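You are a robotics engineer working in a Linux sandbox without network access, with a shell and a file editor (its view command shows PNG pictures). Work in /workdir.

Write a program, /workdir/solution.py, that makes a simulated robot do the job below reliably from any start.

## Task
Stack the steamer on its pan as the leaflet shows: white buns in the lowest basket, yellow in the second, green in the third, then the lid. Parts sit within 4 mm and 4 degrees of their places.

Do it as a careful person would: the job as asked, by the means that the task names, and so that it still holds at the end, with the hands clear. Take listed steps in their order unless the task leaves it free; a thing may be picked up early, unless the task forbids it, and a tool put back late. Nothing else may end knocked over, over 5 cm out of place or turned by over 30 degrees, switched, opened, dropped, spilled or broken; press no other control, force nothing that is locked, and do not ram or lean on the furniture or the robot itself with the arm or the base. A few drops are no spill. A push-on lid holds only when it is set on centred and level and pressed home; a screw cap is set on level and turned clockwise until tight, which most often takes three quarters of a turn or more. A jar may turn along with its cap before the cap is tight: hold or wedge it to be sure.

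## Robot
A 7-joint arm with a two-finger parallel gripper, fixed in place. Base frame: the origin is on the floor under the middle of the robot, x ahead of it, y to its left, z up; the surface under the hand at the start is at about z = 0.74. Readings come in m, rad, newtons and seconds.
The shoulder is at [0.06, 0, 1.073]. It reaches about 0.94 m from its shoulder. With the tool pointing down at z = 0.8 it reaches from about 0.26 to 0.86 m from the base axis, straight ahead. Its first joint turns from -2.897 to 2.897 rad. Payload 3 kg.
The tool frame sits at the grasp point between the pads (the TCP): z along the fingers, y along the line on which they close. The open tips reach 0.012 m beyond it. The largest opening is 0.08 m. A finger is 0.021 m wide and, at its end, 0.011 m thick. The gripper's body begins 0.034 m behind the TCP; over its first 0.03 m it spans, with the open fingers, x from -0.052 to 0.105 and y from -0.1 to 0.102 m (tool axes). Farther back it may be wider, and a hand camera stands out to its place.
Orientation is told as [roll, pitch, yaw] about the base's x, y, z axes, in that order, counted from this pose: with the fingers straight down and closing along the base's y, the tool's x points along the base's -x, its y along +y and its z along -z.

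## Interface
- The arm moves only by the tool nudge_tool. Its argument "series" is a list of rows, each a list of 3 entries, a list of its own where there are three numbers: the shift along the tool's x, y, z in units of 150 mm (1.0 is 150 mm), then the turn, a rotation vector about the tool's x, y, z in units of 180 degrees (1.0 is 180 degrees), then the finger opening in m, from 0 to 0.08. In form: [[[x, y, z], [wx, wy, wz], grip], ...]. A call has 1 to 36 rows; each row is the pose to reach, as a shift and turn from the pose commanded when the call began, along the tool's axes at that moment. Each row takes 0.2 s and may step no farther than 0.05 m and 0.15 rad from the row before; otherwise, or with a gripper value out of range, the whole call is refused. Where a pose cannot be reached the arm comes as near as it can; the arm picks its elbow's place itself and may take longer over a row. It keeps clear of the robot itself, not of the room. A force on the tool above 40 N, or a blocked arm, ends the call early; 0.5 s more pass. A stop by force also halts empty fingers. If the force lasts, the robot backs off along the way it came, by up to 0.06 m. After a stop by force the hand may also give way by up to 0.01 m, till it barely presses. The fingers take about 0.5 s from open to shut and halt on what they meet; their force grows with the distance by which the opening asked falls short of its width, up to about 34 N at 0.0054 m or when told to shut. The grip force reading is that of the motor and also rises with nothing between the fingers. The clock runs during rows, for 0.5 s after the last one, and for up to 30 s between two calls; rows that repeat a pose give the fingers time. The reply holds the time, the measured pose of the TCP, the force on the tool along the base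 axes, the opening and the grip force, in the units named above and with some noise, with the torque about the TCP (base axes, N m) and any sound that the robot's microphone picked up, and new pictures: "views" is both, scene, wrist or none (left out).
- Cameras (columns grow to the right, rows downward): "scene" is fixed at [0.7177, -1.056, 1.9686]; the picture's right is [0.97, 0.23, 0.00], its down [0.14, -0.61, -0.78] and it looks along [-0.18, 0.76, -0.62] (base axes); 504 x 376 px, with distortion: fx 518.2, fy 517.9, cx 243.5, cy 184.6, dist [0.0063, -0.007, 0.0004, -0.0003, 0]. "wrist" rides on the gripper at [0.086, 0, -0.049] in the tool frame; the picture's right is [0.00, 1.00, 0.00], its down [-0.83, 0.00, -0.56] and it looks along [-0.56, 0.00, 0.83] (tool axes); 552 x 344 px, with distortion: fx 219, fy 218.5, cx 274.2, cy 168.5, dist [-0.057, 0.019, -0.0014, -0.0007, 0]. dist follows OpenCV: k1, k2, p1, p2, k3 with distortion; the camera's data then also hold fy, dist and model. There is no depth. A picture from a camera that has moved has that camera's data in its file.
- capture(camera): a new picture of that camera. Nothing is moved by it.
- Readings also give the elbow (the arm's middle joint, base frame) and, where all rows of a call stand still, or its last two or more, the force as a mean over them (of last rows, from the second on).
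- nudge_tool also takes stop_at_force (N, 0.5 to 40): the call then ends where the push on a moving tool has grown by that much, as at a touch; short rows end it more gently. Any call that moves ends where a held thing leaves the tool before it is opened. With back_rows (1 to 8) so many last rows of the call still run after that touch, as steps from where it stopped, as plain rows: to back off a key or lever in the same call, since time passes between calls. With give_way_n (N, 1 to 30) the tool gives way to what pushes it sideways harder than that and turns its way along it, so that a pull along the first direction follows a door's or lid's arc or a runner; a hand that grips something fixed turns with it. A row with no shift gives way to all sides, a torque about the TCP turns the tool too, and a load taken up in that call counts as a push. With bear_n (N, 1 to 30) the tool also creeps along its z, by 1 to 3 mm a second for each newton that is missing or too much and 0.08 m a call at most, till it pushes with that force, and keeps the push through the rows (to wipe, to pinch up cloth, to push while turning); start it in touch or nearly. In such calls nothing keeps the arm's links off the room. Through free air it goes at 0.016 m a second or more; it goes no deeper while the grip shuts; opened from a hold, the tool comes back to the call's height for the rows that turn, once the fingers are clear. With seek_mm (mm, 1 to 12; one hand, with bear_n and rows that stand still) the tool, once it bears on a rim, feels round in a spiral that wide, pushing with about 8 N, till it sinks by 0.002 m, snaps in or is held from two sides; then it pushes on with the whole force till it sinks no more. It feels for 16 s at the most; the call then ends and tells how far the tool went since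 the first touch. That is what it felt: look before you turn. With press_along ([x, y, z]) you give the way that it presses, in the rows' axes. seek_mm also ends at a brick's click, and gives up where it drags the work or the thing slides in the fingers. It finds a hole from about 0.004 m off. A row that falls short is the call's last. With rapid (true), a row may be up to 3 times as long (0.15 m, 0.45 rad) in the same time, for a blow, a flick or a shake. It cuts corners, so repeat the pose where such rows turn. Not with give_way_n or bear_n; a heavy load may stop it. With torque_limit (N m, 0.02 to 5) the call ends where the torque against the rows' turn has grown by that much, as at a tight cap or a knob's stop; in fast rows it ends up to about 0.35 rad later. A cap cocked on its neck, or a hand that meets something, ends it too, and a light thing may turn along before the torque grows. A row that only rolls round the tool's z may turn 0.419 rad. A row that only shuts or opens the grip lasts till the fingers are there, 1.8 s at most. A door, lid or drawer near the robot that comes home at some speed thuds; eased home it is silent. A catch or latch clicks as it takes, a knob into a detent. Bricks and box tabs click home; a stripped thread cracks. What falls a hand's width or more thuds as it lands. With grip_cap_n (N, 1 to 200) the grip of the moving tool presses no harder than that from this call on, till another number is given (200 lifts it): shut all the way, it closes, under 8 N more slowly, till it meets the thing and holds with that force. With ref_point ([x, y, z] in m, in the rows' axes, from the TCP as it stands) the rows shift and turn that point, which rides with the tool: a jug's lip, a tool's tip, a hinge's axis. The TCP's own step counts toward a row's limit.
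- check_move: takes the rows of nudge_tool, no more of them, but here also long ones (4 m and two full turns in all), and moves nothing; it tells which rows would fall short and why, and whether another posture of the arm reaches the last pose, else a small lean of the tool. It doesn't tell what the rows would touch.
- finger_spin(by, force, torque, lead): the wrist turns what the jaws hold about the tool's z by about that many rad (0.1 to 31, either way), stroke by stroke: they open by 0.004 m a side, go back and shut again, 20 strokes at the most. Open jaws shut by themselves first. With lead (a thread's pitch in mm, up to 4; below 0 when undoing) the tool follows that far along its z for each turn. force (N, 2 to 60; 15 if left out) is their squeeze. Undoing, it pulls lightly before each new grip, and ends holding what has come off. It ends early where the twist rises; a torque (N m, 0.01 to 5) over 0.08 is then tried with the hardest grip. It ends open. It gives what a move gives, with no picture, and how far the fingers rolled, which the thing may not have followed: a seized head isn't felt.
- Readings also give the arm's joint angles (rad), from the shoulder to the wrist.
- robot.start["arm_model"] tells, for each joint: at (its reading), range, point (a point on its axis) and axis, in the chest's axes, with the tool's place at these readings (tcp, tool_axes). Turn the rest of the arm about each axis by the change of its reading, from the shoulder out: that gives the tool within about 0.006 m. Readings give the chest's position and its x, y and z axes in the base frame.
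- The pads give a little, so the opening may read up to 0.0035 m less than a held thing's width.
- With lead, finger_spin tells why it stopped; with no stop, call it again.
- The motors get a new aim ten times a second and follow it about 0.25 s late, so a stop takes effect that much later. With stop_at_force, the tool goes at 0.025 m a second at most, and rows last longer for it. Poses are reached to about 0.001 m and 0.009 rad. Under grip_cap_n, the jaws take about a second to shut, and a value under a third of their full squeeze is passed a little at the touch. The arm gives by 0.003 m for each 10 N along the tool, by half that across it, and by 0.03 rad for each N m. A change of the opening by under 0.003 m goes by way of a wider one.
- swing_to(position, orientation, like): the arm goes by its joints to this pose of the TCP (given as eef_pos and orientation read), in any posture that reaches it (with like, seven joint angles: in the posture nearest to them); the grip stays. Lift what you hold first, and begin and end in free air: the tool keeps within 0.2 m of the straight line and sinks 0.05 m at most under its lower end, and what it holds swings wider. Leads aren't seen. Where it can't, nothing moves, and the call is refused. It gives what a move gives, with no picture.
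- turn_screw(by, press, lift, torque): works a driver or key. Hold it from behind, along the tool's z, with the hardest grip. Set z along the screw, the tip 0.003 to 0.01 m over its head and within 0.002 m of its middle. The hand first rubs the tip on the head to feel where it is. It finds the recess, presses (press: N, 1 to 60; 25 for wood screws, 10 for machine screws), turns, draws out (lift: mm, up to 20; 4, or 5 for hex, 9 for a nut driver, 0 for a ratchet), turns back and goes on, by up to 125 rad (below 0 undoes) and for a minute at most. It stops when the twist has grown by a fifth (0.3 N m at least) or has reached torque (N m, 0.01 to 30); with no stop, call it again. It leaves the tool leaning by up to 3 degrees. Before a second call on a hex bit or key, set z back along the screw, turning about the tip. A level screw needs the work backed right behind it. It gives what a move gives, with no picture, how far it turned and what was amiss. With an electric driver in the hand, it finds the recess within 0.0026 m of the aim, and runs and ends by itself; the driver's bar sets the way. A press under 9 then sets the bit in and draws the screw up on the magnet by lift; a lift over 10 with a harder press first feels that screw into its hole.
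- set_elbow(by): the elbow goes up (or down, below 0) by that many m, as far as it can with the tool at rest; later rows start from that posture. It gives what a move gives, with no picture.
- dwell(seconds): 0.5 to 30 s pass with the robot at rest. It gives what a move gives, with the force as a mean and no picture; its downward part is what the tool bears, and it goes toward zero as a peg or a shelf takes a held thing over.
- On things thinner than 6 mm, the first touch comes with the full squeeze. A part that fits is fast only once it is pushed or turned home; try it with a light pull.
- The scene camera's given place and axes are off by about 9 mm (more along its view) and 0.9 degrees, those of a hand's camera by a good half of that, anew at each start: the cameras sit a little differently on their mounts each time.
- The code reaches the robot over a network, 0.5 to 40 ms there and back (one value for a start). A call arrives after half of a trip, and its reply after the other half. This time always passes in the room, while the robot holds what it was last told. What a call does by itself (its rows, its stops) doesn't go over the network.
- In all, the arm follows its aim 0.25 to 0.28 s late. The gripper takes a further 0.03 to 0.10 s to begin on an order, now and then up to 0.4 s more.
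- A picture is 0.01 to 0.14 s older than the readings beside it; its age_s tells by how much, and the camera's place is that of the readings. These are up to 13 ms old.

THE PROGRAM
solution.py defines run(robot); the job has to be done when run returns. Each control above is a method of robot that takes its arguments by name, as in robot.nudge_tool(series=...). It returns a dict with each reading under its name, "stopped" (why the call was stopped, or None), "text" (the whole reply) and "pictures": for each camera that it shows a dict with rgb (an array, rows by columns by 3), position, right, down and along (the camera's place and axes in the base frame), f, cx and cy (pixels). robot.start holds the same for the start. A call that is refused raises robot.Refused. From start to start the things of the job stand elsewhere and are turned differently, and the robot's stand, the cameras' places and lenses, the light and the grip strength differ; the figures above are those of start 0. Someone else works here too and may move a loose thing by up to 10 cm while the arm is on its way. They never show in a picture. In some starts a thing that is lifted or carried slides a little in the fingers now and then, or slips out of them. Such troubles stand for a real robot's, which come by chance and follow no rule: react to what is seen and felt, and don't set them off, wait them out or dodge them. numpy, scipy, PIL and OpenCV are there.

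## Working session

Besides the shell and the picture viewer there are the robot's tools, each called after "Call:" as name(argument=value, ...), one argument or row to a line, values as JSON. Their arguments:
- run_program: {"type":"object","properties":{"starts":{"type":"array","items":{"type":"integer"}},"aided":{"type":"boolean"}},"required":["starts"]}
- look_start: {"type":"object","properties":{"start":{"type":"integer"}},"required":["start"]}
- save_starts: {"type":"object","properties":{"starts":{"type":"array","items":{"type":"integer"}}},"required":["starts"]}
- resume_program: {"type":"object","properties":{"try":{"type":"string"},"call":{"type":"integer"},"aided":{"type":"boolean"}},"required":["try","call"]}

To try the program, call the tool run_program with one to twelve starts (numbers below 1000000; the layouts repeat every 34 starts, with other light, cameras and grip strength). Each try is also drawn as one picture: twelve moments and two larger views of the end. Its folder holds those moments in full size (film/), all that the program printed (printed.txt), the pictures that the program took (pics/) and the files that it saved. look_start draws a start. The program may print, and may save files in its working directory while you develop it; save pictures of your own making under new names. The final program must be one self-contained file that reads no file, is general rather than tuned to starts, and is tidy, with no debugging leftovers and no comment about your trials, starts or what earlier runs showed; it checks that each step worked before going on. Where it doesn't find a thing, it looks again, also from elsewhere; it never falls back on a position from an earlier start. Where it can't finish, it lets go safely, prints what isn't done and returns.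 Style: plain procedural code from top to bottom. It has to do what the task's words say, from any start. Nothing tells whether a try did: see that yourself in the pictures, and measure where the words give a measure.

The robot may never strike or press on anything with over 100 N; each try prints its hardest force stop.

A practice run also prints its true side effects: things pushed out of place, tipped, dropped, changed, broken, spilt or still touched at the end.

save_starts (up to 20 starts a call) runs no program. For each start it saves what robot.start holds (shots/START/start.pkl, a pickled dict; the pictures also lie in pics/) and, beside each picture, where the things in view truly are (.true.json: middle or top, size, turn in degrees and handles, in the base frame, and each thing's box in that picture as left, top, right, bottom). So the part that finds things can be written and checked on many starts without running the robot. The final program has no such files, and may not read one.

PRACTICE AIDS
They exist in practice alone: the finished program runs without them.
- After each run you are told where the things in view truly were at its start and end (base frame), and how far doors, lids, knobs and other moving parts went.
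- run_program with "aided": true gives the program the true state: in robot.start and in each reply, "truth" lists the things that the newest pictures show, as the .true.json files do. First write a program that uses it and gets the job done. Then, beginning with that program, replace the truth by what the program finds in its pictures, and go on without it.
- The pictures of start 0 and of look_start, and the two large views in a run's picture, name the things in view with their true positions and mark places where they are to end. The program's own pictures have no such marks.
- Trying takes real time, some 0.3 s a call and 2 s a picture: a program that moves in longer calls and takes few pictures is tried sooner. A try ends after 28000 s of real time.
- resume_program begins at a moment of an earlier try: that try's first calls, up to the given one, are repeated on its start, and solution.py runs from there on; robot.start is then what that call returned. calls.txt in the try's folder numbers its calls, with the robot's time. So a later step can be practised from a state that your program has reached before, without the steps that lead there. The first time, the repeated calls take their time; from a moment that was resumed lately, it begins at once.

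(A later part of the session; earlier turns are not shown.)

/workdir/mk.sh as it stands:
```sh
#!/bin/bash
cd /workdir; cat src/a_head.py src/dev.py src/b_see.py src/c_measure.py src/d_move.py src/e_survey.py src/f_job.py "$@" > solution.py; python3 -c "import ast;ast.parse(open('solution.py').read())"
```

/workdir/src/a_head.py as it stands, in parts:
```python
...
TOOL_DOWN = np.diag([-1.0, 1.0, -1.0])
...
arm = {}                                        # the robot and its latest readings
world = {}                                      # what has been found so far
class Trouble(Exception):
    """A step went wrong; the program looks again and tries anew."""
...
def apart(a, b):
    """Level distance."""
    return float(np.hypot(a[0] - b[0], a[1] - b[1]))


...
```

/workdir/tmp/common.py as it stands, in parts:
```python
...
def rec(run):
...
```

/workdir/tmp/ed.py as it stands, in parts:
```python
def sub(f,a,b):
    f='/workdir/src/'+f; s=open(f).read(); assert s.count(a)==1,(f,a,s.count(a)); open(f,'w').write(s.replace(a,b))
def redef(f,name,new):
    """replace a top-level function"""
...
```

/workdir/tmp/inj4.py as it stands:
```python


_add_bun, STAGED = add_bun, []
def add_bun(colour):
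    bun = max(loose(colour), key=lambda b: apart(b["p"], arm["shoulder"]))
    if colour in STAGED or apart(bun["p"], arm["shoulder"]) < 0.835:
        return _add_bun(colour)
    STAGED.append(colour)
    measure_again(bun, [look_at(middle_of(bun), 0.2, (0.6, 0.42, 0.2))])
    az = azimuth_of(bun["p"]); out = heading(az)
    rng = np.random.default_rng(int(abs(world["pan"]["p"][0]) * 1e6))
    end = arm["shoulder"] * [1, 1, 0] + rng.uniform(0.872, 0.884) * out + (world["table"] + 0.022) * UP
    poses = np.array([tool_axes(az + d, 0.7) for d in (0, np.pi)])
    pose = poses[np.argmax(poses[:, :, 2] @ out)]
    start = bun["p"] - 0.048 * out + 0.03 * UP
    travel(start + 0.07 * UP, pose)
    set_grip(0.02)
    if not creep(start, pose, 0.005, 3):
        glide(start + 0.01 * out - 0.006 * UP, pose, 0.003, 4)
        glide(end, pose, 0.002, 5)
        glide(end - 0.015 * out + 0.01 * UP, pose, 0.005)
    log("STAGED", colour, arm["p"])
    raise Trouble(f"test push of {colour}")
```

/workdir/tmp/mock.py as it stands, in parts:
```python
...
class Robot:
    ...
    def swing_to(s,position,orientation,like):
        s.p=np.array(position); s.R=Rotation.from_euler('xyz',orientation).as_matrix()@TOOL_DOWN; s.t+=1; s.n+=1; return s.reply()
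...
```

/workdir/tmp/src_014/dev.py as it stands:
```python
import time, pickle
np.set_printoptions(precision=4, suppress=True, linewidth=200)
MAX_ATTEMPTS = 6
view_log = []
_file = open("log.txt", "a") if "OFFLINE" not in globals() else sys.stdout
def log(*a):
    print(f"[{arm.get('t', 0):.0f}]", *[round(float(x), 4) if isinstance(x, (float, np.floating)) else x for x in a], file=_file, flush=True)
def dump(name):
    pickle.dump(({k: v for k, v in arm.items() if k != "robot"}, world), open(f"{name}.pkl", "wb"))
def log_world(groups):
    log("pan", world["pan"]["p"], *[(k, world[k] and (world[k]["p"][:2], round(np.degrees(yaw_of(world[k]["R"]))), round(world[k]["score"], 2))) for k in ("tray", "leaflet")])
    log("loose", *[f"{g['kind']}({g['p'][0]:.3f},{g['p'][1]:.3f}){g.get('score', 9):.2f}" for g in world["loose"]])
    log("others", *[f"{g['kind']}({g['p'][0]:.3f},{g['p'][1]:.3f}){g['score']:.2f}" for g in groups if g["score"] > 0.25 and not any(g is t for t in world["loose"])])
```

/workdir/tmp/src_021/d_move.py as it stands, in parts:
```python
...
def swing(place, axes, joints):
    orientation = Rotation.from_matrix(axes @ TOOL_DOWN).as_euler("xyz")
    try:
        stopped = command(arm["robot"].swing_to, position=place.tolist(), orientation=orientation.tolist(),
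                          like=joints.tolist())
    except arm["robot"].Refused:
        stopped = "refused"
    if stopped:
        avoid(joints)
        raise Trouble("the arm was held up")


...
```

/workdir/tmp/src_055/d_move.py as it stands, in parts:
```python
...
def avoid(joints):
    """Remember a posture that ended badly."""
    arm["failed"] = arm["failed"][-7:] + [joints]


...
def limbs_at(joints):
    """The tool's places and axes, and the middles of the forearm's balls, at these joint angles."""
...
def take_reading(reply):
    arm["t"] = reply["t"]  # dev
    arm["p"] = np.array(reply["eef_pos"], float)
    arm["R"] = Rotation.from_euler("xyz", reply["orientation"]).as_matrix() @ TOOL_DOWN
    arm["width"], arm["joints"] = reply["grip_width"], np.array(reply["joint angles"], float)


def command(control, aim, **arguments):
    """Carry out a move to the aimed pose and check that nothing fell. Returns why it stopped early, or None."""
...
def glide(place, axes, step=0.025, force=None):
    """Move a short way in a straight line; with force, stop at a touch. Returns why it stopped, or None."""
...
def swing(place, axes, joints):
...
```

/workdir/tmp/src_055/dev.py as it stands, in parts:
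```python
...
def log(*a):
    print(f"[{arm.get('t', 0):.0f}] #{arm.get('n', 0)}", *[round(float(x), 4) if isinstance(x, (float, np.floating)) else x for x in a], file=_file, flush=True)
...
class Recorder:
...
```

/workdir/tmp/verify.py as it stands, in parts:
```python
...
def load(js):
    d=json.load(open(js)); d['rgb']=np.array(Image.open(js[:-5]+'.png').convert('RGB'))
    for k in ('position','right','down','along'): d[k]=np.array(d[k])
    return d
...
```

```bash
cd /workdir; cat > tmp/w5.py <<'E'
exec(open('tmp/common.py').read())
np.set_printoptions(precision=3,suppress=True,linewidth=200)
rows=[]
for run in sorted(glob.glob('runs/05*')):
    run=run[5:]
    try: R=rec(run)
    except Exception as e: continue
    for r in R:
        if r['name']=='swing_to':
            k=r['args']; j=np.array(k['like'])
            p=np.array(k['position'])
            rows.append((np.linalg.norm(p-arm['shoulder']),apart(p,arm['shoulder']),run,j,p,r['reply']['grip_width']))
rows.sort(key=lambda r:-r[1])
for r in rows[:25]: print(round(r[0],3),round(r[1],3),*r[2:])
print()
for j in ([0.8458,1.1365,0.,0.9182,-0.6994,0.5845,-2.0619],[0.8333,1.0192,0.,1.0969,-0.2476,0.3411,-2.8038],[0.8675,1.1483,0.,1.0365,-0.1926,0.264,-2.8942],[1.0316,0.9523,0.,0.936,0.6133,2.0261,0.7487]):
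    p,R,_=limbs_at(np.array([j])); print(p,apart(p[0],arm['shoulder']),np.linalg.norm(p[0]-arm['shoulder']),R[0][:,2],R[0][:,0])
E
python3 tmp/w5.py | cut -c1-200 | head -70
```

```text
0.922 0.913 059_start1120 [ 0.946  1.18  -0.021  0.81  -1.494  0.406 -1.062] [0.603 0.735 0.945] 0.08
0.892 0.887 059_start1119 [ 0.113  1.088  0.018  1.004  1.166 -0.187 -1.057] [ 0.947 -0.006  0.975] 0.0797
0.901 0.884 056_start276 [ 0.906  1.15   0.     0.891 -0.666  0.593 -2.11 ] [0.626 0.679 0.896] 0.0283
0.91 0.884 056_start276 [ 0.904  1.239  0.     0.829 -0.69   0.571 -2.083] [0.625 0.679 0.856] 0.0283
0.915 0.883 054_start1063 [ 0.841  1.233  0.     0.983  0.093  0.227 -3.257] [0.651 0.655 0.833] 0.0797
0.893 0.882 059_start1099 [ 0.86   1.019  0.     1.093 -0.302  0.35  -2.733] [0.633 0.671 0.935] 0.0287
0.909 0.882 059_start1099 [ 0.852  1.181  0.     1.004 -0.366  0.279 -2.671] [0.633 0.671 0.855] 0.0287
0.896 0.882 054_start1063 [ 0.839  1.054  0.     1.104  0.075  0.283 -3.24 ] [0.65  0.655 0.912] 0.0471
0.914 0.882 059_start1119 [-0.144  1.232  0.     0.954 -0.478  0.296 -2.522] [ 0.934 -0.115  0.834] 0.0798
0.904 0.881 059_start1119 [-0.141  1.135  0.     1.031 -0.466  0.315 -2.535] [ 0.934 -0.115  0.874] 0.0459
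0.886 0.881 054_start1063 [ 0.834  0.944  0.     1.13   0.069  0.369 -3.235] [0.652 0.653 0.977] 0.0797
0.914 0.881 054_start1063 [ 0.839  1.234  0.     0.99   0.103  0.219 -3.268] [0.652 0.652 0.83 ] 0.0797
0.891 0.881 059_start1092 [ 0.875  1.007  0.     1.122 -0.006  0.313 -3.134] [0.624 0.677 0.937] 0.08
0.914 0.881 059_start1092 [ 0.875  1.235  0.     0.989 -0.007  0.217 -3.133] [0.624 0.677 0.83 ] 0.08
0.896 0.881 059_start1120 [ 0.884  1.26  -0.01   0.638 -2.318 -0.114 -0.531] [0.556 0.728 0.911] 0.08
0.913 0.881 059_start1092 [ 0.876  1.225  0.     0.999 -0.009  0.217 -3.13 ] [0.624 0.677 0.833] 0.08
0.895 0.88 059_start1092 [ 0.876  1.05   0.     1.109 -0.002  0.286 -3.137] [0.623 0.677 0.912] 0.0459
0.912 0.88 057_start276 [ 0.876  1.22   0.     1.008 -0.01   0.214 -3.129] [0.623 0.676 0.833] 0.0797
0.894 0.88 057_start276 [ 0.877  1.044  0.     1.116 -0.017  0.284 -3.122] [0.623 0.677 0.914] 0.0463
0.912 0.88 053_start270 [ 0.822  1.237  0.     0.935 -0.603  0.347 -2.335] [0.653 0.65  0.83 ] 0.08
0.896 0.877 059_start1119 [-0.125  1.088  0.     1.032 -0.634  0.438 -2.242] [ 0.93  -0.114  0.894] 0.0798
0.888 0.877 057_start276 [ 0.876  1.01   0.     1.062 -0.004  0.469 -3.135] [0.622 0.674 0.938] 0.0797
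0.909 0.877 057_start276 [ 0.876  1.217  0.     0.958 -0.005  0.366 -3.134] [0.622 0.674 0.833] 0.0797
0.909 0.877 059_start1119 [-0.131  1.222  0.     0.937 -0.688  0.404 -2.187] [ 0.93  -0.114  0.834] 0.0798
0.91 0.877 053_start270 [ 0.823  1.224  0.     0.957 -0.622  0.34  -2.314] [0.65 0.65 0.83] 0.08

[[0.664 0.642 0.895]] 0.8813246479435823 0.8991328075692795 [ 0.625  0.17  -0.762] [0.736 0.195 0.648]
[[0.651 0.655 0.935]] 0.8823055170873119 0.8930959067614739 [ 0.489  0.417 -0.766] [0.587 0.492 0.643]
[[0.627 0.677 0.87 ]] 0.883047007239689 0.9060854029193595 [ 0.453  0.457 -0.766] [0.54  0.542 0.643]
[[0.271 0.605 0.977]] 0.6403118695220101 0.6475061791787936 [-0.776 -0.29  -0.56 ] [-0.534 -0.17   0.828]
```

```bash
cd /workdir; cat > tmp/exp10.py <<'E'


def run(robot):
    robot = Recorder(robot)
    a, w = pickle.load(open("/workdir/runs/059_start1120/trouble1.pkl", "rb"))
    arm.update(a); world.update(w); arm["robot"] = robot
    take_reading(robot.start); arm["aim"] = (arm["p"], arm["R"])
    print(arm["p"], arm["joints"])
    goal = np.array([0.8458, 1.1365, 0., 0.9182, -0.6994, 0.5845, -2.0619])
    (p,), (R,), _ = limbs_at(goal[None])
    start = arm["joints"].copy()
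    def tryit(j, note):
        (p,), (R,), _ = limbs_at(j[None])
        try:
            r = robot.swing_to(position=p.tolist(), orientation=Rotation.from_matrix(R @ TOOL_DOWN).as_euler("xyz").tolist(), like=j.tolist())
            take_reading(r); arm["aim"] = (arm["p"], arm["R"])
            print(note, "ok", p, arm["joints"], r["stopped"])
        except robot.Refused as e:
            print(note, "refused", p, j, e)
    for s in (1.0, 0.25, 0.5, 0.7, 0.85, 1.0):
        tryit(start + s * (goal - start), s)
    print(glide(p, R, 0.01, 5), arm["p"], arm["joints"])
    robot.capture(camera="scene")
    tryit(goal + [0, 0.08, 0, -0.06, 0, 0, 0], "lower")
    tryit(goal + [-0.1, 0, 0, 0, 0, 0, 0], "right")
    tryit(goal, "back")
E
./mk.sh tmp/exp10.py
```

```text
(no output)
```

Call:
resume_program(
  try="059_start1120",
  call=205,
)

```text
start 1120: the program ran to its end; ended at 380 s after 11 calls; force stops 0; side effects: st lid is still touched; picture: runs/060_start1120/film.png
truly, at the start (base frame, m): steamer pan middle [0.235, 0.401, 0.775], turned -180.0 degrees; steamer basket middle [0.044, 0.348, 0.766], turned 1.0 degrees; white bun middle [0.395, 0.43, 0.76], turned 0.0 degrees; white bun middle [0.489, 0.483, 0.76], turned -137.0 degrees; white bun middle [0.647, 0.634, 0.756], turned -114.0 degrees; steamer basket middle [-0.178, 0.475, 0.766], turned 14.0 degrees; yellow bun middle [0.508, 0.341, 0.756], turned 88.0 degrees; yellow bun middle [0.359, 0.3, 0.756], turned -95.0 degrees; yellow bun middle [0.382, 0.661, 0.756], turned -76.0 degrees; steamer basket middle [0.034, 0.553, 0.766], turned 87.0 degrees; green bun middle [0.635, 0.303, 0.756], turned -102.0 degrees; green bun middle [0.382, 0.508, 0.76], turned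 112.0 degrees; green bun middle [0.489, 0.711, 0.756], turned -61.0 degrees; woven lid middle [0.229, 0.616, 0.763], turned -6.0 degrees
truly, at the end (base frame, m): steamer pan middle [0.235, 0.401, 0.775], turned -180.0 degrees; steamer basket middle [0.235, 0.402, 0.828], turned 0.0 degrees; white bun middle [0.235, 0.438, 0.828], turned -58.0 degrees; white bun middle [0.204, 0.383, 0.828], turned -107.0 degrees; white bun middle [0.682, 0.67, 0.756], turned -117.0 degrees; steamer basket middle [-0.178, 0.475, 0.766], turned 14.0 degrees; yellow bun middle [0.508, 0.341, 0.756], turned 88.0 degrees; yellow bun middle [0.359, 0.3, 0.756], turned -95.0 degrees; yellow bun middle [0.382, 0.661, 0.756], turned -76.0 degrees; green bun middle [0.635, 0.303, 0.756], turned -102.0 degrees; green bun middle [0.382, 0.508, 0.76], turned 112.0 degrees; woven lid middle [0.663, 0.642, 0.878], turned -175.0 degrees; bun tray middle [0.465, 0.5, 0.746], turned 0.0 degrees; checked dish towel middle [1.009, 0.686, 0.758]; light switch rocker middle [0.8, 0.936, 1.193], turned to -7.0 degrees (shut -7.0, open 7.0)
truly, parts that move: light switch rocker turns from -7 (shut) to 7 (open) degrees: -7 at the start, -7 to -7 on the way, -7 at the end
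[0.4814 0.6354 0.8583] [ 0.967  0.915  0.037  1.227 -0.073  0.972 -0.625]
1.0 refused [0.6637 0.6421 0.8947] [ 0.8458  1.1365  0.      0.9182 -0.6994  0.5845 -2.0619] it found no way there; nothing moved
0.25 ok [0.5368 0.6384 0.8631] [ 0.935  0.969  0.03   1.155 -0.236  0.869 -0.974] None
0.5 ok [0.5867 0.6402 0.8722] [ 0.902  1.025  0.024  1.075 -0.394  0.777 -1.339] None
0.7 ok [0.6213 0.6412 0.881 ] [ 0.881  1.068  0.012  1.018 -0.52   0.695 -1.62 ] None
0.85 ok [0.6439 0.6418 0.888 ] [ 0.86   1.1    0.009  0.974 -0.609  0.635 -1.843] None
1.0 ok [0.6637 0.6421 0.8947] [ 0.846  1.14  -0.002  0.911 -0.696  0.586 -2.065] None
None [0.6632 0.6419 0.8945] [ 0.85   1.134 -0.005  0.923 -0.7    0.583 -2.058]
lower ok [0.6629 0.6411 0.8577] [ 0.852  1.213 -0.009  0.862 -0.698  0.579 -2.056] None
right ok [0.7248 0.5786 0.8947] [ 0.754  1.136 -0.014  0.92  -0.679  0.579 -2.07 ] None
back ok [0.6637 0.6421 0.8947] [ 0.848  1.136 -0.002  0.918 -0.707  0.588 -2.053] None
```

```bash
cd /workdir; python3 - <<'E'
import sys; sys.path.insert(0,'tmp')
from ed import *
redef('d_move.py','swing','''def swing(place, axes, joints, halvings=2):
    """Go to a pose by the joints; a swing that is refused is tried in halves."""
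    orientation = Rotation.from_matrix(axes @ TOOL_DOWN).as_euler("xyz")
    try:
        stopped = command(arm["robot"].swing_to, (place, axes), position=place.tolist(),
                          orientation=orientation.tolist(), like=joints.tolist())
    except arm["robot"].Refused as refusal:
        log("REFUSED", refusal, joints)
        stopped = "refused"
    if stopped == "refused" and halvings:
        halfway = (arm["joints"] + joints) / 2
        places, poses, _ = limbs_at(halfway[None])
        swing(places[0], poses[0], halfway, halvings - 1)
        swing(place, axes, joints, halvings - 1)
    elif stopped:
        avoid(joints)
        raise Trouble("the arm was held up")
''')
E
cat tmp/strip.py; cat tmp/exp9.py; ./mk.sh tmp/inj4.py; sed -n '/^def swing/,/^def travel/p' src/d_move.py
```

```text
"""build the final solution.py from src/ without the development lines"""
import re, ast
text = ''.join(open(f'/workdir/src/{n}.py').read() for n in ('a_head','b_see','c_measure','d_move','e_survey','f_job'))
keep = []
for line in text.split('\n'):
    s = line.strip()
    if s.endswith('# dev') or re.match(r'(if .*: )?(log|log_world|dump)\(', s) or s.startswith('view_log'):
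        continue
    keep.append(line)
out = re.sub(r'\n{4,}', '\n\n\n', '\n'.join(keep))
out = re.sub(r'([^\n])\n\n(# -{20,})', r'\1\n\n\n\2', out)
ast.parse(out)
assert not re.search(r'(?<![.\w])(log|dump|view_log|log_world|RESUME|Recorder|truth)\b(?! brightness)', out), re.findall(r'.*(?<![.\w])(?:log|dump|view_log|truth)\b.*', out)
open('/workdir/solution.py', 'w').write(out)
print(len(out.split('\n')), 'lines; longest', max(map(len, out.split('\n'))))


def RESUME():
    a, w = pickle.load(open("/workdir/runs/057_start276/state.pkl", "rb"))
    world.update(w)
    return 11, 0, True

def true_bun():
    arm["robot"].capture(camera="scene")
    t = arm.get("truth") or []
    t = t["things"] if isinstance(t, dict) else t
    return [(x["centre"], x.get("tilt")) for x in t if x["name"].endswith("bun") and x["centre"][2] < 0.8]

LEADS = [0.059, 0.065, 0.068, 0.071]
def lid_track(bun, lid):
    way = heading(np.radians(100 if len(LEADS) % 2 == 0 else -80))
    lead = LEADS.pop(0)
    log("LEAD", lead, bun["p"])
    return np.linspace(bun["p"] + lead * way, bun["p"] + (LID_PLAY + 0.05) * way, 6) + 0.02 * UP

def next_step():
    if not LEADS:
        world["laid"].append({"kind": "lid", "p": np.array([2, 2, 0.74]), "R": np.eye(3)})
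        return
    bun = loose("green")[0]
    log("TRUE", true_bun())
    draw_out(bun)
    t = true_bun(); log("TRUE", t)
    if t: bun["p"] = np.r_[t[0][0][:2], world["table"]]
def swing(place, axes, joints, halvings=2):
    """Go to a pose by the joints; a swing that is refused is tried in halves."""
    orientation = Rotation.from_matrix(axes @ TOOL_DOWN).as_euler("xyz")
    try:
        stopped = command(arm["robot"].swing_to, (place, axes), position=place.tolist(),
                          orientation=orientation.tolist(), like=joints.tolist())
    except arm["robot"].Refused as refusal:
        log("REFUSED", refusal, joints)
        stopped = "refused"
    if stopped == "refused" and halvings:
        halfway = (arm["joints"] + joints) / 2
        places, poses, _ = limbs_at(halfway[None])
        swing(places[0], poses[0], halfway, halvings - 1)
        swing(place, axes, joints, halvings - 1)
    elif stopped:
        avoid(joints)
        raise Trouble("the arm was held up")


def travel(place, axes):
```

```bash
cd /workdir; grep -n "refusal" tmp/final_055.py; python3 - <<'E'
import sys; sys.path.insert(0,'tmp')
from ed import *
sub('d_move.py','''except arm["robot"].Refused as refusal:
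        log("REFUSED", refusal, joints)''','''except arm["robot"].Refused:
        log("REFUSED", joints)''')
E
./mk.sh tmp/inj4.py
```

```text
959:    except arm["robot"].Refused as refusal:
```

Call:
run_program(
  starts=[1120,1126,1106,1108],
)

```text
start 1120: the program ran to its end; ended at 1101 s after 660 calls; force stops 0; side effects: none; picture: runs/061_start1120/film.png
truly, at the start (base frame, m): steamer pan middle [0.235, 0.401, 0.775], turned -180.0 degrees; steamer basket middle [0.044, 0.348, 0.766], turned 1.0 degrees; white bun middle [0.395, 0.43, 0.76], turned 0.0 degrees; white bun middle [0.489, 0.483, 0.76], turned -137.0 degrees; white bun middle [0.647, 0.634, 0.756], turned -114.0 degrees; steamer basket middle [-0.178, 0.475, 0.766], turned 14.0 degrees; yellow bun middle [0.508, 0.341, 0.756], turned 88.0 degrees; yellow bun middle [0.359, 0.3, 0.756], turned -95.0 degrees; yellow bun middle [0.382, 0.661, 0.756], turned -76.0 degrees; steamer basket middle [0.034, 0.553, 0.766], turned 87.0 degrees; green bun middle [0.635, 0.303, 0.756], turned -102.0 degrees; green bun middle [0.382, 0.508, 0.76], turned 112.0 degrees; green bun middle [0.489, 0.711, 0.756], turned -61.0 degrees; woven lid middle [0.229, 0.616, 0.763], turned -6.0 degrees
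truly, at the end (base frame, m): steamer pan middle [0.235, 0.401, 0.775], turned -180.0 degrees; steamer basket middle [0.235, 0.402, 0.828], turned 1.0 degrees; steamer basket middle [0.236, 0.401, 0.916], turned 0.0 degrees; steamer basket middle [0.235, 0.401, 0.872], turned 1.0 degrees; woven lid middle [0.235, 0.401, 0.957], turned -179.0 degrees
truly, parts that move: light switch rocker turns from -7 (shut) to 7 (open) degrees: -7 at the start, -7 to -7 on the way, -7 at the end
Looking again: test push of white.
Looking again: the white bun slipped out.
Looking again: the white bun was out of reach or hemmed in.
Looking again: the basket is not where it was.
The steamer is stacked.

start 1126: the program ran to its end; ended at 895 s after 531 calls; force stops 0; side effects: none; picture: runs/061_start1126/film.png
truly, at the start (base frame, m): steamer pan middle [0.29, 0.383, 0.775], turned -2.0 degrees; steamer basket middle [0.06, 0.395, 0.766], turned 10.0 degrees; white bun middle [0.44, 0.41, 0.76], turned 0.0 degrees; white bun middle [0.51, 0.479, 0.76], turned 50.0 degrees; white bun middle [0.585, 0.563, 0.76], turned 151.0 degrees; steamer basket middle [-0.17, 0.541, 0.766], turned -131.0 degrees; yellow bun middle [0.566, 0.396, 0.76], turned 59.0 degrees; yellow bun middle [0.648, 0.478, 0.756], turned 120.0 degrees; yellow bun middle [0.545, 0.664, 0.756], turned 76.0 degrees; steamer basket middle [0.064, 0.608, 0.766], turned 177.0 degrees; green bun middle [0.466, 0.308, 0.756], turned -54.0 degrees; green bun middle [0.625, 0.679, 0.756], turned -110.0 degrees; green bun middle [0.492, 0.554, 0.76], turned 1.0 degrees; woven lid middle [0.269, 0.604, 0.763], turned -7.0 degrees; bun tray middle [0.51, 0.479, 0.746], turned 0.0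 degrees
truly, at the end (base frame, m): steamer pan middle [0.29, 0.383, 0.775], turned -2.0 degrees; steamer basket middle [0.29, 0.384, 0.828], turned -1.0 degrees; steamer basket middle [0.291, 0.384, 0.916], turned 178.0 degrees; steamer basket middle [0.291, 0.384, 0.872], turned 178.0 degrees; woven lid middle [0.291, 0.384, 0.957], turned -2.0 degrees
Looking again: the green bun slipped out.
The steamer is stacked.

start 1106: the program ran to its end; ended at 1628 s after 960 calls; force stops 0; side effects: none; picture: runs/061_start1106/film.png
truly, at the start (base frame, m): steamer pan middle [0.289, 0.38, 0.775], turned 3.0 degrees; steamer basket middle [0.083, 0.395, 0.766], turned 0.0 degrees; white bun middle [0.445, 0.43, 0.76], turned 0.0 degrees; white bun middle [0.457, 0.312, 0.756], turned 175.0 degrees; white bun middle [0.684, 0.553, 0.756], turned 88.0 degrees; steamer basket middle [-0.108, 0.479, 0.766], turned 59.0 degrees; yellow bun middle [0.665, 0.423, 0.756], turned 41.0 degrees; yellow bun middle [0.634, 0.66, 0.756], turned -71.0 degrees; yellow bun middle [0.438, 0.55, 0.76], turned 6.0 degrees; steamer basket middle [0.085, 0.59, 0.766], turned 80.0 degrees; green bun middle [0.572, 0.296, 0.756], turned -9.0 degrees; green bun middle [0.56, 0.516, 0.76], turned 68.0 degrees; green bun middle [0.464, 0.665, 0.756], turned -7.0 degrees; woven lid middle [0.282, 0.61, 0.763], turned 6.0 degrees
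truly, at the end (base frame, m): steamer pan middle [0.289, 0.38, 0.775], turned 3.0 degrees; steamer basket middle [0.29, 0.38, 0.828], turned 3.0 degrees; steamer basket middle [0.289, 0.381, 0.916], turned 3.0 degrees; steamer basket middle [0.29, 0.38, 0.872], turned 2.0 degrees; woven lid middle [0.289, 0.38, 0.957], turned -87.0 degrees
Looking again: test push of white.
Looking again: the fingers missed the white bun.
Looking again: the white bun is not where it was.
Looking again: the fingers missed the white bun.
Looking again: the arm was held up.
Looking again: the white bun was out of reach or hemmed in.
Looking again: test push of yellow.
Looking again: the yellow bun was out of reach or hemmed in.
Looking again: the green bun slipped out.
The steamer is stacked.

start 1108: the program ran to its end; ended at 1029 s after 591 calls; force stops 0; side effects: none; picture: runs/061_start1108/film.png
truly, at the start (base frame, m): steamer pan middle [0.495, 0.158, 0.775], turned -43.0 degrees; steamer basket middle [0.332, 0.278, 0.766], turned -31.0 degrees; white bun middle [0.538, 0.002, 0.756], turned 73.0 degrees; white bun middle [0.926, 0.057, 0.756], turned -35.0 degrees; white bun middle [0.71, 0.171, 0.76], turned -99.0 degrees; steamer basket middle [0.198, 0.582, 0.766], turned -162.0 degrees; yellow bun middle [0.59, -0.074, 0.756], turned -86.0 degrees; yellow bun middle [0.808, 0.19, 0.756], turned 111.0 degrees; yellow bun middle [0.76, 0.252, 0.756], turned -33.0 degrees; steamer basket middle [0.479, 0.437, 0.766], turned 36.0 degrees; green bun middle [0.698, -0.114, 0.756], turned -27.0 degrees; green bun middle [0.64, 0.103, 0.76], turned 62.0 degrees; green bun middle [0.885, 0.144, 0.756], turned -12.0 degrees; woven lid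 middle [0.636, 0.308, 0.763], turned -45.0 degrees; bun tray middle [0.718, 0.06, 0.746], turned -45.0 degrees
truly, at the end (base frame, m): steamer pan middle [0.495, 0.158, 0.775], turned -43.0 degrees; steamer basket middle [0.495, 0.158, 0.828], turned -43.0 degrees; steamer basket middle [0.496, 0.158, 0.916], turned 137.0 degrees; steamer basket middle [0.496, 0.158, 0.872], turned -44.0 degrees; woven lid middle [0.497, 0.158, 0.957], turned -44.0 degrees
Looking again: test push of white.
Looking again: the white bun was out of reach or hemmed in.
The steamer is stacked.
```

```bash
cd /workdir; for s in 1120 1106 1108; do echo == $s; grep -nE "REFUSED|TROUBLE|track|cupped|drawn|STAGED|grip lid|aside|closed 0.0[0-2][0-7]" runs/061_start$s/log.txt | grep -v "closed 0.01[12]" | cut -c1-170 | head -40; done
```

```text
== 1120
30:[166] #88 STAGED white [0.6489 0.6359 0.7717]
31:[166] #88 TROUBLE test push of white
41:[231] #129 TROUBLE the white bun slipped out
75:[392] #225 track 6.5734 [0.683  0.6715 0.74  ] [0.663  0.6428 0.76  ] [0.6362 0.6054 0.76  ] 0.035
77:[406] #228 grip lid 6.6863 [0.   0.   0.04] -160.0 40.107 0.05
82:[425] #238 REFUSED [ 0.8485  1.1367  0.      0.9158 -0.688   0.5937 -2.0742]
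85:[438] #245 cupped 0.9682 [-0.      0.0002 -0.0002]
86:[442] #246 drawn [-0.0277 -0.0374 -0.0003]
87:[444] #247 aside 0.6015 [0.2298 0.6147 0.74  ]
93:[464] #260 TROUBLE the white bun was out of reach or hemmed in
107:[525] #301 aside 2.2596 [0.6377 0.3845 0.74  ]
174:[801] #467 TROUBLE the basket is not where it was
232:[1032] #611 grip lid 2.3788 [0.    0.    0.039] -80.0 6.8755 0.05
== 1106
30:[166] #88 STAGED white [0.7018 0.5682 0.7724]
31:[166] #88 TROUBLE test push of white
39:[235] #127 TROUBLE the fingers missed the white bun
75:[415] #235 TROUBLE the white bun is not where it was
89:[513] #284 closed 0.0001 [-0.0002  0.0002 -0.0007]
90:[514] #285 TROUBLE the fingers missed the white bun
101:[573] #323 REFUSED [2.0664 0.0089 0.     2.8955 1.3079 0.8331 0.3419]
102:[574] #324 REFUSED [2.0664 0.0089 0.     2.8955 1.3079 0.8331 0.3419]
103:[575] #325 REFUSED [2.0664 0.0089 0.     2.8955 1.3079 0.8331 0.3419]
104:[575] #325 TROUBLE the arm was held up
115:[643] #366 track 6.3447 [0.7392 0.6019 0.7406] [0.7145 0.5772 0.7606] [0.6828 0.5438 0.7606] 0.035
117:[656] #369 grip lid 6.2937 [0.   0.   0.04] 110.0 40.107 0.05
124:[684] #383 cupped 0.8234 [ 0.     -0.0005 -0.0007]
125:[688] #384 drawn [-0.0313 -0.0328 -0.0012]
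126:[690] #385 aside 0.7306 [0.2827 0.6083 0.7406]
132:[708] #397 TROUBLE the white bun was out of reach or hemmed in
159:[830] #473 aside 2.5429 [0.4574 0.3121 0.7406]
190:[971] #557 STAGED yellow [0.624  0.6475 0.7718]
191:[971] #557 TROUBLE test push of yellow
220:[1118] #643 track 6.3889 [0.6551 0.6845 0.7406] [0.6376 0.6542 0.7606] [0.6171 0.613  0.7606] 0.035
222:[1132] #647 grip lid 6.746 [0.   0.   0.04] 170.0 40.107 0.05
229:[1160] #661 cupped 0.8806 [-0.0005  0.0002  0.    ]
230:[1163] #662 drawn [-0.0211 -0.0411 -0.0001]
231:[1166] #663 aside 0.7433 [0.0859 0.5889 0.7406]
237:[1185] #676 TROUBLE the yellow bun was out of reach or hemmed in
251:[1249] #718 aside 2.0425 [0.2827 0.6083 0.7406]
308:[1469] #853 TROUBLE the green bun slipped out
333:[1572] #921 grip lid 1.5595 [0.    0.    0.039] 10.0 0.0 0.05
== 1108
30:[163] #86 STAGED white [0.9163 0.0568 0.7718]
31:[163] #86 TROUBLE test push of white
60:[313] #171 track 8.3604 [0.9643 0.0588 0.7401] [0.9294 0.0557 0.7601] [0.884  0.0483 0.7601] 0.035
65:[337] #181 aside 2.2751 [0.2976 0.4167 0.7401]
70:[364] #199 grip lid 5.9646 [0.   0.   0.04] -90.0 40.107 0.05
77:[393] #215 cupped 0.674 [ 0.0001  0.0005 -0.0002]
78:[397] #216 drawn [-0.0459 -0.0065  0.0001]
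79:[399] #217 aside 0.675 [0.333  0.2789 0.7401]
85:[422] #232 TROUBLE the white bun was out of reach or hemmed in
99:[485] #272 aside 2.1641 [0.655  0.2877 0.7401]
179:[821] #464 aside 1.8388 [0.4796 0.4157 0.7401]
217:[973] #556 grip lid 2.031 [0.    0.    0.039] -110.0 6.8755 0.05
```

View /workdir/runs/061_start1106/film.png

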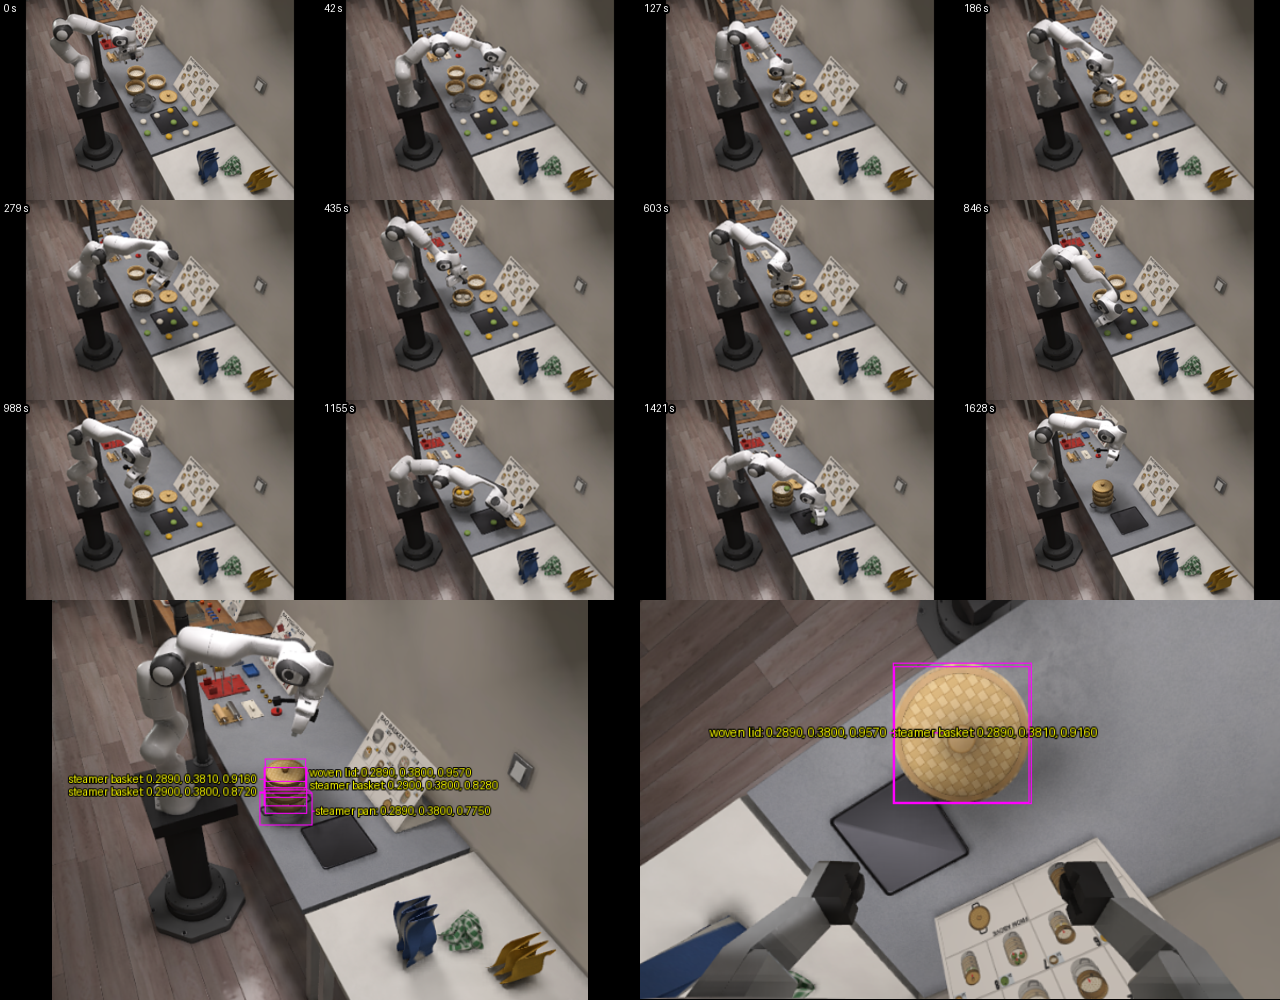

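```bash
cd /workdir; sed -n 30,114p runs/061_start1106/log.txt | cut -c1-230
```

```text
[166] #88 STAGED white [0.7018 0.5682 0.7724]
[166] #88 TROUBLE test push of white
[180] #97 liner follow_top 31 31
[207] #119 pan [0.2896 0.3798 0.7406] ('tray', (array([0.5146, 0.4973]), 0)) ('leaflet', (array([0.3646, 0.7248]), 91))
[207] #119 loose basket(0.086,0.589)0.95 basket(-0.105,0.479)0.88 lid(0.282,0.608)1.00 green(0.571,0.295)1.00 green(0.560,0.515)1.00 green(0.464,0.662)1.00 yellow(0.438,0.550)1.00 yellow(0.663,0.421)1.00 yellow(0.633,0.657)1.00 wh
[207] #119 others white(-0.107,0.479)0.32
[207] #119 grip white 5.4391 [0.0046 0.0039 0.022 ] 40.0 0.0 0.055
[226] #123 seen white [0.445  0.4296 0.7446] moved [-0.0003 -0.0007  0.    ] [(0.89, 0.47)]
[234] #126 closed 0.0 [-0.0001 -0.0006 -0.0002]
[235] #127 TROUBLE the fingers missed the white bun
[244] #133 liner follow_top 31 31
[251] #136 liner follow_top 32 32
[257] #139 liner follow_top 37 37
[262] #142 liner follow_top 37 37
[283] #163 pan [0.2896 0.3798 0.7406] ('tray', (array([0.5146, 0.4973]), 0)) ('leaflet', (array([0.3646, 0.7248]), 91))
[283] #163 loose basket(0.086,0.589)0.93 basket(-0.106,0.479)0.62 lid(0.281,0.607)1.00 green(0.571,0.295)1.00 green(0.560,0.515)1.00 green(0.463,0.663)1.00 yellow(0.438,0.549)1.00 yellow(0.663,0.422)1.00 yellow(0.632,0.656)0.67 wh
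[283] #163 others yellow(0.635,0.643)0.50 white(0.319,1.016)0.33 white(0.592,0.094)0.31 white(0.742,0.091)0.31 white(0.738,0.602)0.29
[283] #163 grip white 3.5451 [ 0.0021 -0.0056  0.022 ] -70.0 0.0 0.066
[300] #167 seen white [0.4567 0.3133 0.7406] moved [-0.001   0.0012  0.    ] [(0.82, 0.4)]
[307] #170 closed 0.0466 [ 0.0001 -0.0001  0.0007]
[308] #172 gripped [-0.0048 -0.0001  0.    ] 0.0
[312] #174 put cost 1.3481
[312] #174 way 5 0.002 0.1994 [[0.459, 0.308, 0.941], [0.459, 0.308, 0.941], [0.288, 0.41, 0.941], [0.288, 0.41, 0.941], [0.288, 0.41, 0.901]]
[323] #181 stopped stopped in row 5: the force on the tool changed by as much as was asked; the commanded pos [0.289  0.4097 0.8359] [-0.4, -0.3, 0.8] 2
[323] #181 touch [ 0.0008 -0.0006  0.0002]
[332] #188 liner follow_top 23 23
[338] #191 liner follow_top 24 24
[345] #194 liner follow_top 30 30
[349] #197 liner follow_top 28 28
[349] #197 inspect white [0.2888 0.4144 0.813 ] 0.0022 4 [(0.76, 0.43), (0.36, 0.13, 0.46, 93, -75, 0.6, 122, 0), (0.69, 0.5), (0.49, 0.13, 0.56, 93, -135, 0.54, 122, 45), (0.6, 0.49), (0.61, 0.32)]
[349] #197 grip white 3.9664 [0.0021 0.0056 0.022 ] -110.0 0.0 0.066
[357] #200 seen white [0.5099 0.4248 0.7446] moved [-0.0015 -0.0002  0.    ] [(0.92, 0.36)]
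[364] #203 closed 0.0468 [0.0005 0.0001 0.0001]
[365] #205 gripped [-0.0001 -0.0003  0.    ] 0.8864
[368] #207 put cost 1.5355
[368] #207 way 3 0.0024 0.257 [[0.435, 0.427, 0.849], [0.435, 0.427, 0.905], [0.264, 0.364, 0.9]]
[379] #214 stopped stopped in row 5: the force on the tool changed by as much as was asked; the commanded pos [0.2647 0.3632 0.8354] [-1.2, -0.4, 0.0] 2
[379] #214 touch [ 0.0007 -0.0005  0.0003]
[388] #221 liner follow_top 14 14
[398] #226 liner follow_top 19 19
[403] #229 liner follow_top 23 23
[408] #232 liner follow_top 18 18
[408] #232 inspect white [0.2596 0.3603 0.813 ] 0.0009 4 [(0.54, 0.54), (0.56, 0.44), (0.4, 0.13, 0.51, 93, -90, 0.56, 122, -30), (0.62, 0.4), (0.74, 0.5), (0.26, 0.13, 0.57, 93, -120, 0.56, 65, 165), (0.56, 0.49), (0.78, 0.5), (0
[408] #232 inspect white [0.2879 0.4148 0.813 ] 0.0016 4 [(0.54, 0.54), (0.56, 0.44), (0.4, 0.13, 0.51, 93, -90, 0.56, 122, -30), (0.62, 0.4), (0.74, 0.5), (0.26, 0.13, 0.57, 93, -120, 0.56, 65, 165), (0.56, 0.49), (0.78, 0.5), (0
[408] #232 grip white 4.1495 [ 0.0054 -0.0045  0.0213] 140.0 5.7296 0.066
[415] #235 TROUBLE the white bun is not where it was
[427] #240 liner follow_top 14 14
[437] #245 liner follow_top 19 19
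[443] #248 liner follow_top 23 23
[448] #251 liner follow_top 19 19
[448] #251 inspect white [0.2597 0.3597 0.813 ] 0.0013 4 [(0.71, 0.5), (0.75, 0.53), (0.26, 0.14, 0.46, 93, 150, 0.56, 35, 15), (0.67, 0.4), (0.69, 0.51), (0.4, 0.11, 0.46, 93, 30, 0.0, 65, 165), (0.76, 0.49), (0.64, 0.51), (0.64,
[448] #251 inspect white [0.2879 0.4146 0.813 ] 0.0019 4 [(0.71, 0.5), (0.75, 0.53), (0.26, 0.14, 0.46, 93, 150, 0.56, 35, 15), (0.67, 0.4), (0.69, 0.51), (0.4, 0.11, 0.46, 93, 30, 0.0, 65, 165), (0.76, 0.49), (0.64, 0.51), (0.64,
[471] #272 pan [0.2896 0.3798 0.7406] ('tray', (array([0.5146, 0.4973]), 0)) ('leaflet', (array([0.3646, 0.7248]), 91))
[471] #272 loose basket(0.085,0.589)0.93 basket(-0.107,0.478)0.86 lid(0.282,0.608)1.00 green(0.571,0.295)1.00 green(0.560,0.515)1.00 green(0.463,0.662)1.00 yellow(0.437,0.549)1.00 yellow(0.663,0.422)1.00 yellow(0.632,0.657)1.00 wh
[471] #272 others white(0.579,0.152)0.30 white(0.364,1.000)0.28 white(0.732,0.602)0.27
[471] #272 grip white 3.8511 [0.0061 0.0035 0.0213] -150.0 5.7296 0.066
[486] #276 seen white [0.4668 0.1356 0.7651] moved [ 0.0077 -0.0217  0.0244] [(0.28, 0.13, 0.58, 93, 105, 0.67, 65, 0)]
[486] #276 grip white 0.855 [-0.0049  0.      0.016 ] 180.0 44.2986 0.066
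[498] #281 seen white [0.4734 0.1426 0.7651] moved [0.0065 0.007  0.    ] [('multi', np.float64(0.44), np.float64(0.44), 0.51)]
[513] #284 closed 0.0001 [-0.0002  0.0002 -0.0007]
[514] #285 TROUBLE the fingers missed the white bun
[524] #292 liner follow_top 14 14
[530] #295 liner follow_top 19 19
[536] #298 liner follow_top 23 23
[541] #301 liner follow_top 19 19
[541] #301 inspect white [0.289  0.4146 0.813 ] 0.0021 4 [(0.78, 0.41), (0.82, 0.51), (0.38, 0.14, 0.54, 93, -90, 0.54, 122, -15), (0.58, 0.35), (0.74, 0.5), (0.36, 0.12, 0.5, 93, -60, 0.58, 65, 165), (0.67, 0.48), (0.79, 0.51), (
[541] #301 inspect white [0.259  0.3593 0.813 ] 0.001 4 [(0.78, 0.41), (0.82, 0.51), (0.38, 0.14, 0.54, 93, -90, 0.54, 122, -15), (0.58, 0.35), (0.74, 0.5), (0.36, 0.12, 0.5, 93, -60, 0.58, 65, 165), (0.67, 0.48), (0.79, 0.51), (0
[562] #322 pan [0.2896 0.3798 0.7406] ('tray', (array([0.5146, 0.4973]), 0)) ('leaflet', (array([0.3646, 0.7248]), 91))
[562] #322 loose basket(0.085,0.589)0.95 basket(-0.106,0.480)0.88 lid(0.283,0.608)1.00 green(0.572,0.295)1.00 green(0.560,0.515)1.00 green(0.463,0.662)1.00 yellow(0.438,0.549)1.00 yellow(0.663,0.421)1.00 yellow(0.633,0.657)1.00 wh
[562] #322 others white(-0.107,0.479)0.32 pan(-0.053,0.491)0.26
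[562] #322 grip white 13.962 [0.0007 0.0004 0.0202] -150.0 45.8366 0.066
[573] #323 REFUSED [2.0664 0.0089 0.     2.8955 1.3079 0.8331 0.3419]
[574] #324 REFUSED [2.0664 0.0089 0.     2.8955 1.3079 0.8331 0.3419]
[575] #325 REFUSED [2.0664 0.0089 0.     2.8955 1.3079 0.8331 0.3419]
[575] #325 TROUBLE the arm was held up
[584] #330 liner follow_top 13 13
[593] #335 liner follow_top 19 19
[598] #338 liner follow_top 23 23
[603] #341 liner follow_top 20 20
[603] #341 inspect white [0.2598 0.3607 0.813 ] 0.001 4 [(0.71, 0.52), (0.6, 0.48), (0.44, 0.11, 0.57, 93, -30, 0.46, 65, 165), (0.61, 0.41), (0.61, 0.47), (0.25, 0.15, 0.53, 93, -105, 0.54, 65, 165), (0.62, 0.52), (0.79, 0.49), (
[603] #341 inspect white [0.2881 0.4149 0.813 ] 0.0017 4 [(0.71, 0.52), (0.6, 0.48), (0.44, 0.11, 0.57, 93, -30, 0.46, 65, 165), (0.61, 0.41), (0.61, 0.47), (0.25, 0.15, 0.53, 93, -105, 0.54, 65, 165), (0.62, 0.52), (0.79, 0.49), 
[625] #362 pan [0.2896 0.3798 0.7406] ('tray', (array([0.5146, 0.4973]), 0)) ('leaflet', (array([0.3646, 0.7248]), 91))
[625] #362 loose basket(0.086,0.589)0.93 basket(-0.106,0.479)0.62 lid(0.281,0.606)1.00 green(0.571,0.295)1.00 green(0.561,0.516)1.00 green(0.464,0.662)1.00 yellow(0.438,0.549)1.00 yellow(0.662,0.421)1.00 yellow(0.634,0.650)1.00 wh
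[625] #362 others white(0.319,1.016)0.33 white(0.742,0.092)0.31 white(0.592,0.094)0.31 white(0.452,0.134)0.33
[643] #366 seen white [0.7392 0.6019 0.7406] moved [0.0038 0.0004 0.    ] [(0.97, 0.52)]
```

```bash
cd /workdir; cat src/e_survey.py; grep -n "loose" runs/061_start1106/log.txt | sed 's/.*yellow/yellow/' | cut -c1-200 | head -8
```

```text
# ---------------------------------------------------------------- the survey

def view_from(azimuth, radius):
    """A picture from high above, with the stack masked."""
    axes = tool_axes(azimuth, 0.33)
    place = arm["shoulder"] * [1, 1, 0] + radius * heading(azimuth) + (world["table"] + 0.43) * UP
    travel(pull_in_reach(place, axes), axes)
    view = photo()
    if world["stack"]:
        outline = np.r_[world["pan"]["p"] + circle(RIM_R, 0), world["stack"][-1]["p"] + circle(RIM_R + 0.003, BASKET_H)]
        cv2.fillConvexPoly(view["free"], cv2.convexHull(np.round(project(view, outline)).astype(np.int32)), 0)
    return view


def sweep(offset):
    """Pictures of the whole work place, which lies round the pan."""
    if world["pan"] is None:
        first = azimuth_of(arm["p"])
        for azimuth in np.clip(first + offset + np.radians([0, -40, 40, -80, 80, -120, 120]), -2.2, 2.2):
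            pans = [place for kind, place, score in spot_things(view_from(azimuth, 0.49), world["table"])
                    if kind == "pan" and score > 0.58]
            if pans:
                world["pan"] = {"kind": "pan", "p": pans[0]}
                break
        else:
            raise Trouble("the pan is not in sight")
    middle = azimuth_of(world["pan"]["p"]) + offset
    return [view_from(middle + np.radians(angle), radius) for angle, radius in
            ((-36, 0.49), (0, 0.49), (36, 0.49), (45, 0.66), (15, 0.66), (-15, 0.66), (-45, 0.66))]


def gather(views, within):
    """Sightings that agree from view to view, the surest first."""
    sightings = [(score, kind, place, unit(camera(view)[0] - place)[2] ** 8)
                 for view in views for kind, place, score in spot_things(view, world["table"])]
    groups = []
    for score, kind, place, weight in sorted(sightings, key=lambda sighting: -sighting[0] * sighting[3]):
        reach = within if kind in COLOURS else 2 * within
        group = next((g for g in groups if g["kind"] == kind and apart(g["p"], place) < reach), None)
        if group is None:
            groups.append({"kind": kind, "p": place, "R": np.eye(3), "weight": weight, "scores": [score]})
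        else:
            group["weight"] += weight
            group["p"] = group["p"] + (place - group["p"]) * weight / group["weight"]
            group["scores"].append(score)
    for group in groups:
        group["score"] = sum(sorted(group["scores"])[-3:]) / 3
        group["doubts"] = sum(apart(place, group["p"]) < 0.02
                              for kind, place in world["missed"] if kind == group["kind"])
    return sorted(groups, key=lambda group: -group["score"] * 0.6 ** group["doubts"])


def support_at(place):
    """Height of what a bun at this place would rest on."""
    for thing in world["loose"] + world["stack"][-1:]:
        if thing["kind"] in ("basket", "lid") and apart(thing["p"], place) < 0.065:
            return thing["p"][2] + (LINER_H if thing["kind"] == "basket" else LID_H)
    tray = world["tray"]
    on_tray = tray and np.abs((place - tray["p"]) @ tray["R"]).max() < TRAY_HALF
    return world["table"] + (TRAY_FLOOR if on_tray else 0)


def still_needed(kind):
    return (1 if kind == "lid" else 3) - sum(thing["kind"] == kind for thing in world["stack"] + world["laid"])


def list_things(views, within=0.014):
    """Fill in the pan, tray, leaflet and the parts that are not yet stacked."""
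    groups = gather(views, within)
    if not world["stack"]:
        pans = [group for group in groups if group["kind"] == "pan" and group["score"] > 0.3]
        world["pan"] = {"kind": "pan", "p": pans[0]["p"]} if pans else None
        if not pans:
            raise Trouble("the pan is not in sight")
    world["tray"] = find_tray(views) or world["tray"]
    world["leaflet"] = find_leaflet(views) or world["leaflet"]
    measured = [thing for thing in world["loose"] if thing.get("measured")]
    world["loose"] = [thing for thing in world["loose"] if in_stack(thing)]
    for kind in KINDS:
        fitting = [group for group in groups if group["kind"] == kind and is_plausible(group)]
        world["loose"] += fitting[:max(still_needed(kind) - sum(thing["kind"] == kind for thing in world["loose"]), 0)]
    for thing in world["loose"]:
        if thing["kind"] in COLOURS and not in_stack(thing):
            thing["p"][2] = support_at(thing["p"])
        for before in measured:
            if before["kind"] == thing["kind"] and apart(before["p"], thing["p"]) < 0.008:
                thing.update(before)
    if world["mount"].any() and not world["area"]:
        world["area"] = [thing["p"][:2] for thing in world["loose"] if thing["score"] > 0.45]
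    log_world(groups)


def is_plausible(thing):
    """Whether a sighting lies within reach and isn't a patch of something else."""
    place, leaflet = thing["p"], world["leaflet"]
    if apart(place, arm["shoulder"]) > 0.98 or apart(place, world["pan"]["p"]) < RIM_R + 0.015 or thing["score"] < 0.15:
        return False
    if leaflet:
        behind, along, _ = (place - leaflet["p"]) @ leaflet["R"]
        if behind > -0.005 and abs(along) < LEAFLET_HALF + 0.3 * behind:
            return False
    if thing["kind"] in COLOURS and thing["score"] > 0.8:
        return True
    return all(apart(place, other["p"]) > (0.035 if other["kind"] in COLOURS else RIM_R) for other in world["loose"])


def guesses_round(place, axes=np.eye(3)):
    """Poses to start a search from, the likeliest first."""
    return [(place + shift, axes) for shift in np.r_[np.zeros((1, 3)), circle(0.022, 0, 6)]]


def calibrate():
    """Measure how the camera sits on the hand, and the table's height, from views of one liner."""
    basket = min(loose("basket"), key=lambda thing: abs(apart(thing["p"], arm["shoulder"]) - 0.52)
                 + max(0.45 - apart(thing["p"], MAST), 0))
    place, axes, looks = basket["p"], basket["R"], []
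    for roll, lean, distance, aside in ((0, 0.4, 0.22, 0.12), (0, 0.4, 0.22, -0.12), (-1.3, 0.65, 0.17, 0),
                                        (0, -0.1, 0.17, 0), (1.3, 0.1, 0.2, 0), (2.6, 0.4, 0.16, 0)):
        aim = place + LINER_H * UP + aside * heading(azimuth_of(place) + np.pi / 2)
        view = look_at(aim, distance, (lean, 0.3, 0.0), roll)
        pose = measure_basket(view, guesses_round(place, axes))
        if pose:
            looks.append((view, *pair_holes(view, find_holes(view, *pose), *pose, 0.001)))
            place, axes = np.r_[pose[0][:2], world["table"]], turn_z(yaw_of(pose[1]))

    def errors(x):
        misses = [project(view, x[6:9] + holes @ turn_z(x[9]).T, x[:6]) - seen for view, holes, seen in looks]
        return np.r_[np.concatenate(misses).ravel(), 30 * x[:6]]

    if len(looks) < 5:
        world["missed"].append(("basket", basket["p"]))
        raise Trouble("the basket is not where it was")
    fit = least_squares(errors, np.r_[np.zeros(6), place, yaw_of(axes)], loss="soft_l1", f_scale=0.3, x_scale=0.01)
    log("calibration", len(looks), fit.x, fit.fun.std())
    if fit.fun.std() > 0.25:
        raise Trouble("the views of the basket disagree")
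    world["mount"], world["table"] = fit.x[:6], float(fit.x[8])


def loose(kind):
    things = [thing for thing in world["loose"] if thing["kind"] == kind]
    if not things:
        raise Trouble(f"no {name_of(kind)} is in sight")
    return things


def survey(offset):
    views = sweep(offset)
    if not world["mount"].any():
        list_things(views, within=0.022)
        calibrate()
    list_things(views)
yellow(0.621,0.652)1.00 white(0.437,0.427)1.00 white(0.449,0.310)0.98 white(0.677,0.550)0.93
yellow(0.633,0.658)1.00 white(0.446,0.429)1.00 white(0.457,0.312)0.98 white(0.688,0.553)0.93
yellow(0.633,0.657)1.00 white(0.445,0.430)1.00 white(0.457,0.312)0.94 white(-0.156,0.204)0.30
yellow(0.632,0.656)0.67 white(0.511,0.425)1.00 white(0.458,0.312)1.00 white(0.453,0.135)0.33
yellow(0.632,0.657)1.00 white(0.459,0.157)0.33
yellow(0.633,0.657)1.00 white(-0.156,0.205)0.16
yellow(0.634,0.650)1.00 white(0.735,0.602)0.35
yellow(0.633,0.657)1.00 white(0.719,0.577)1.00
```

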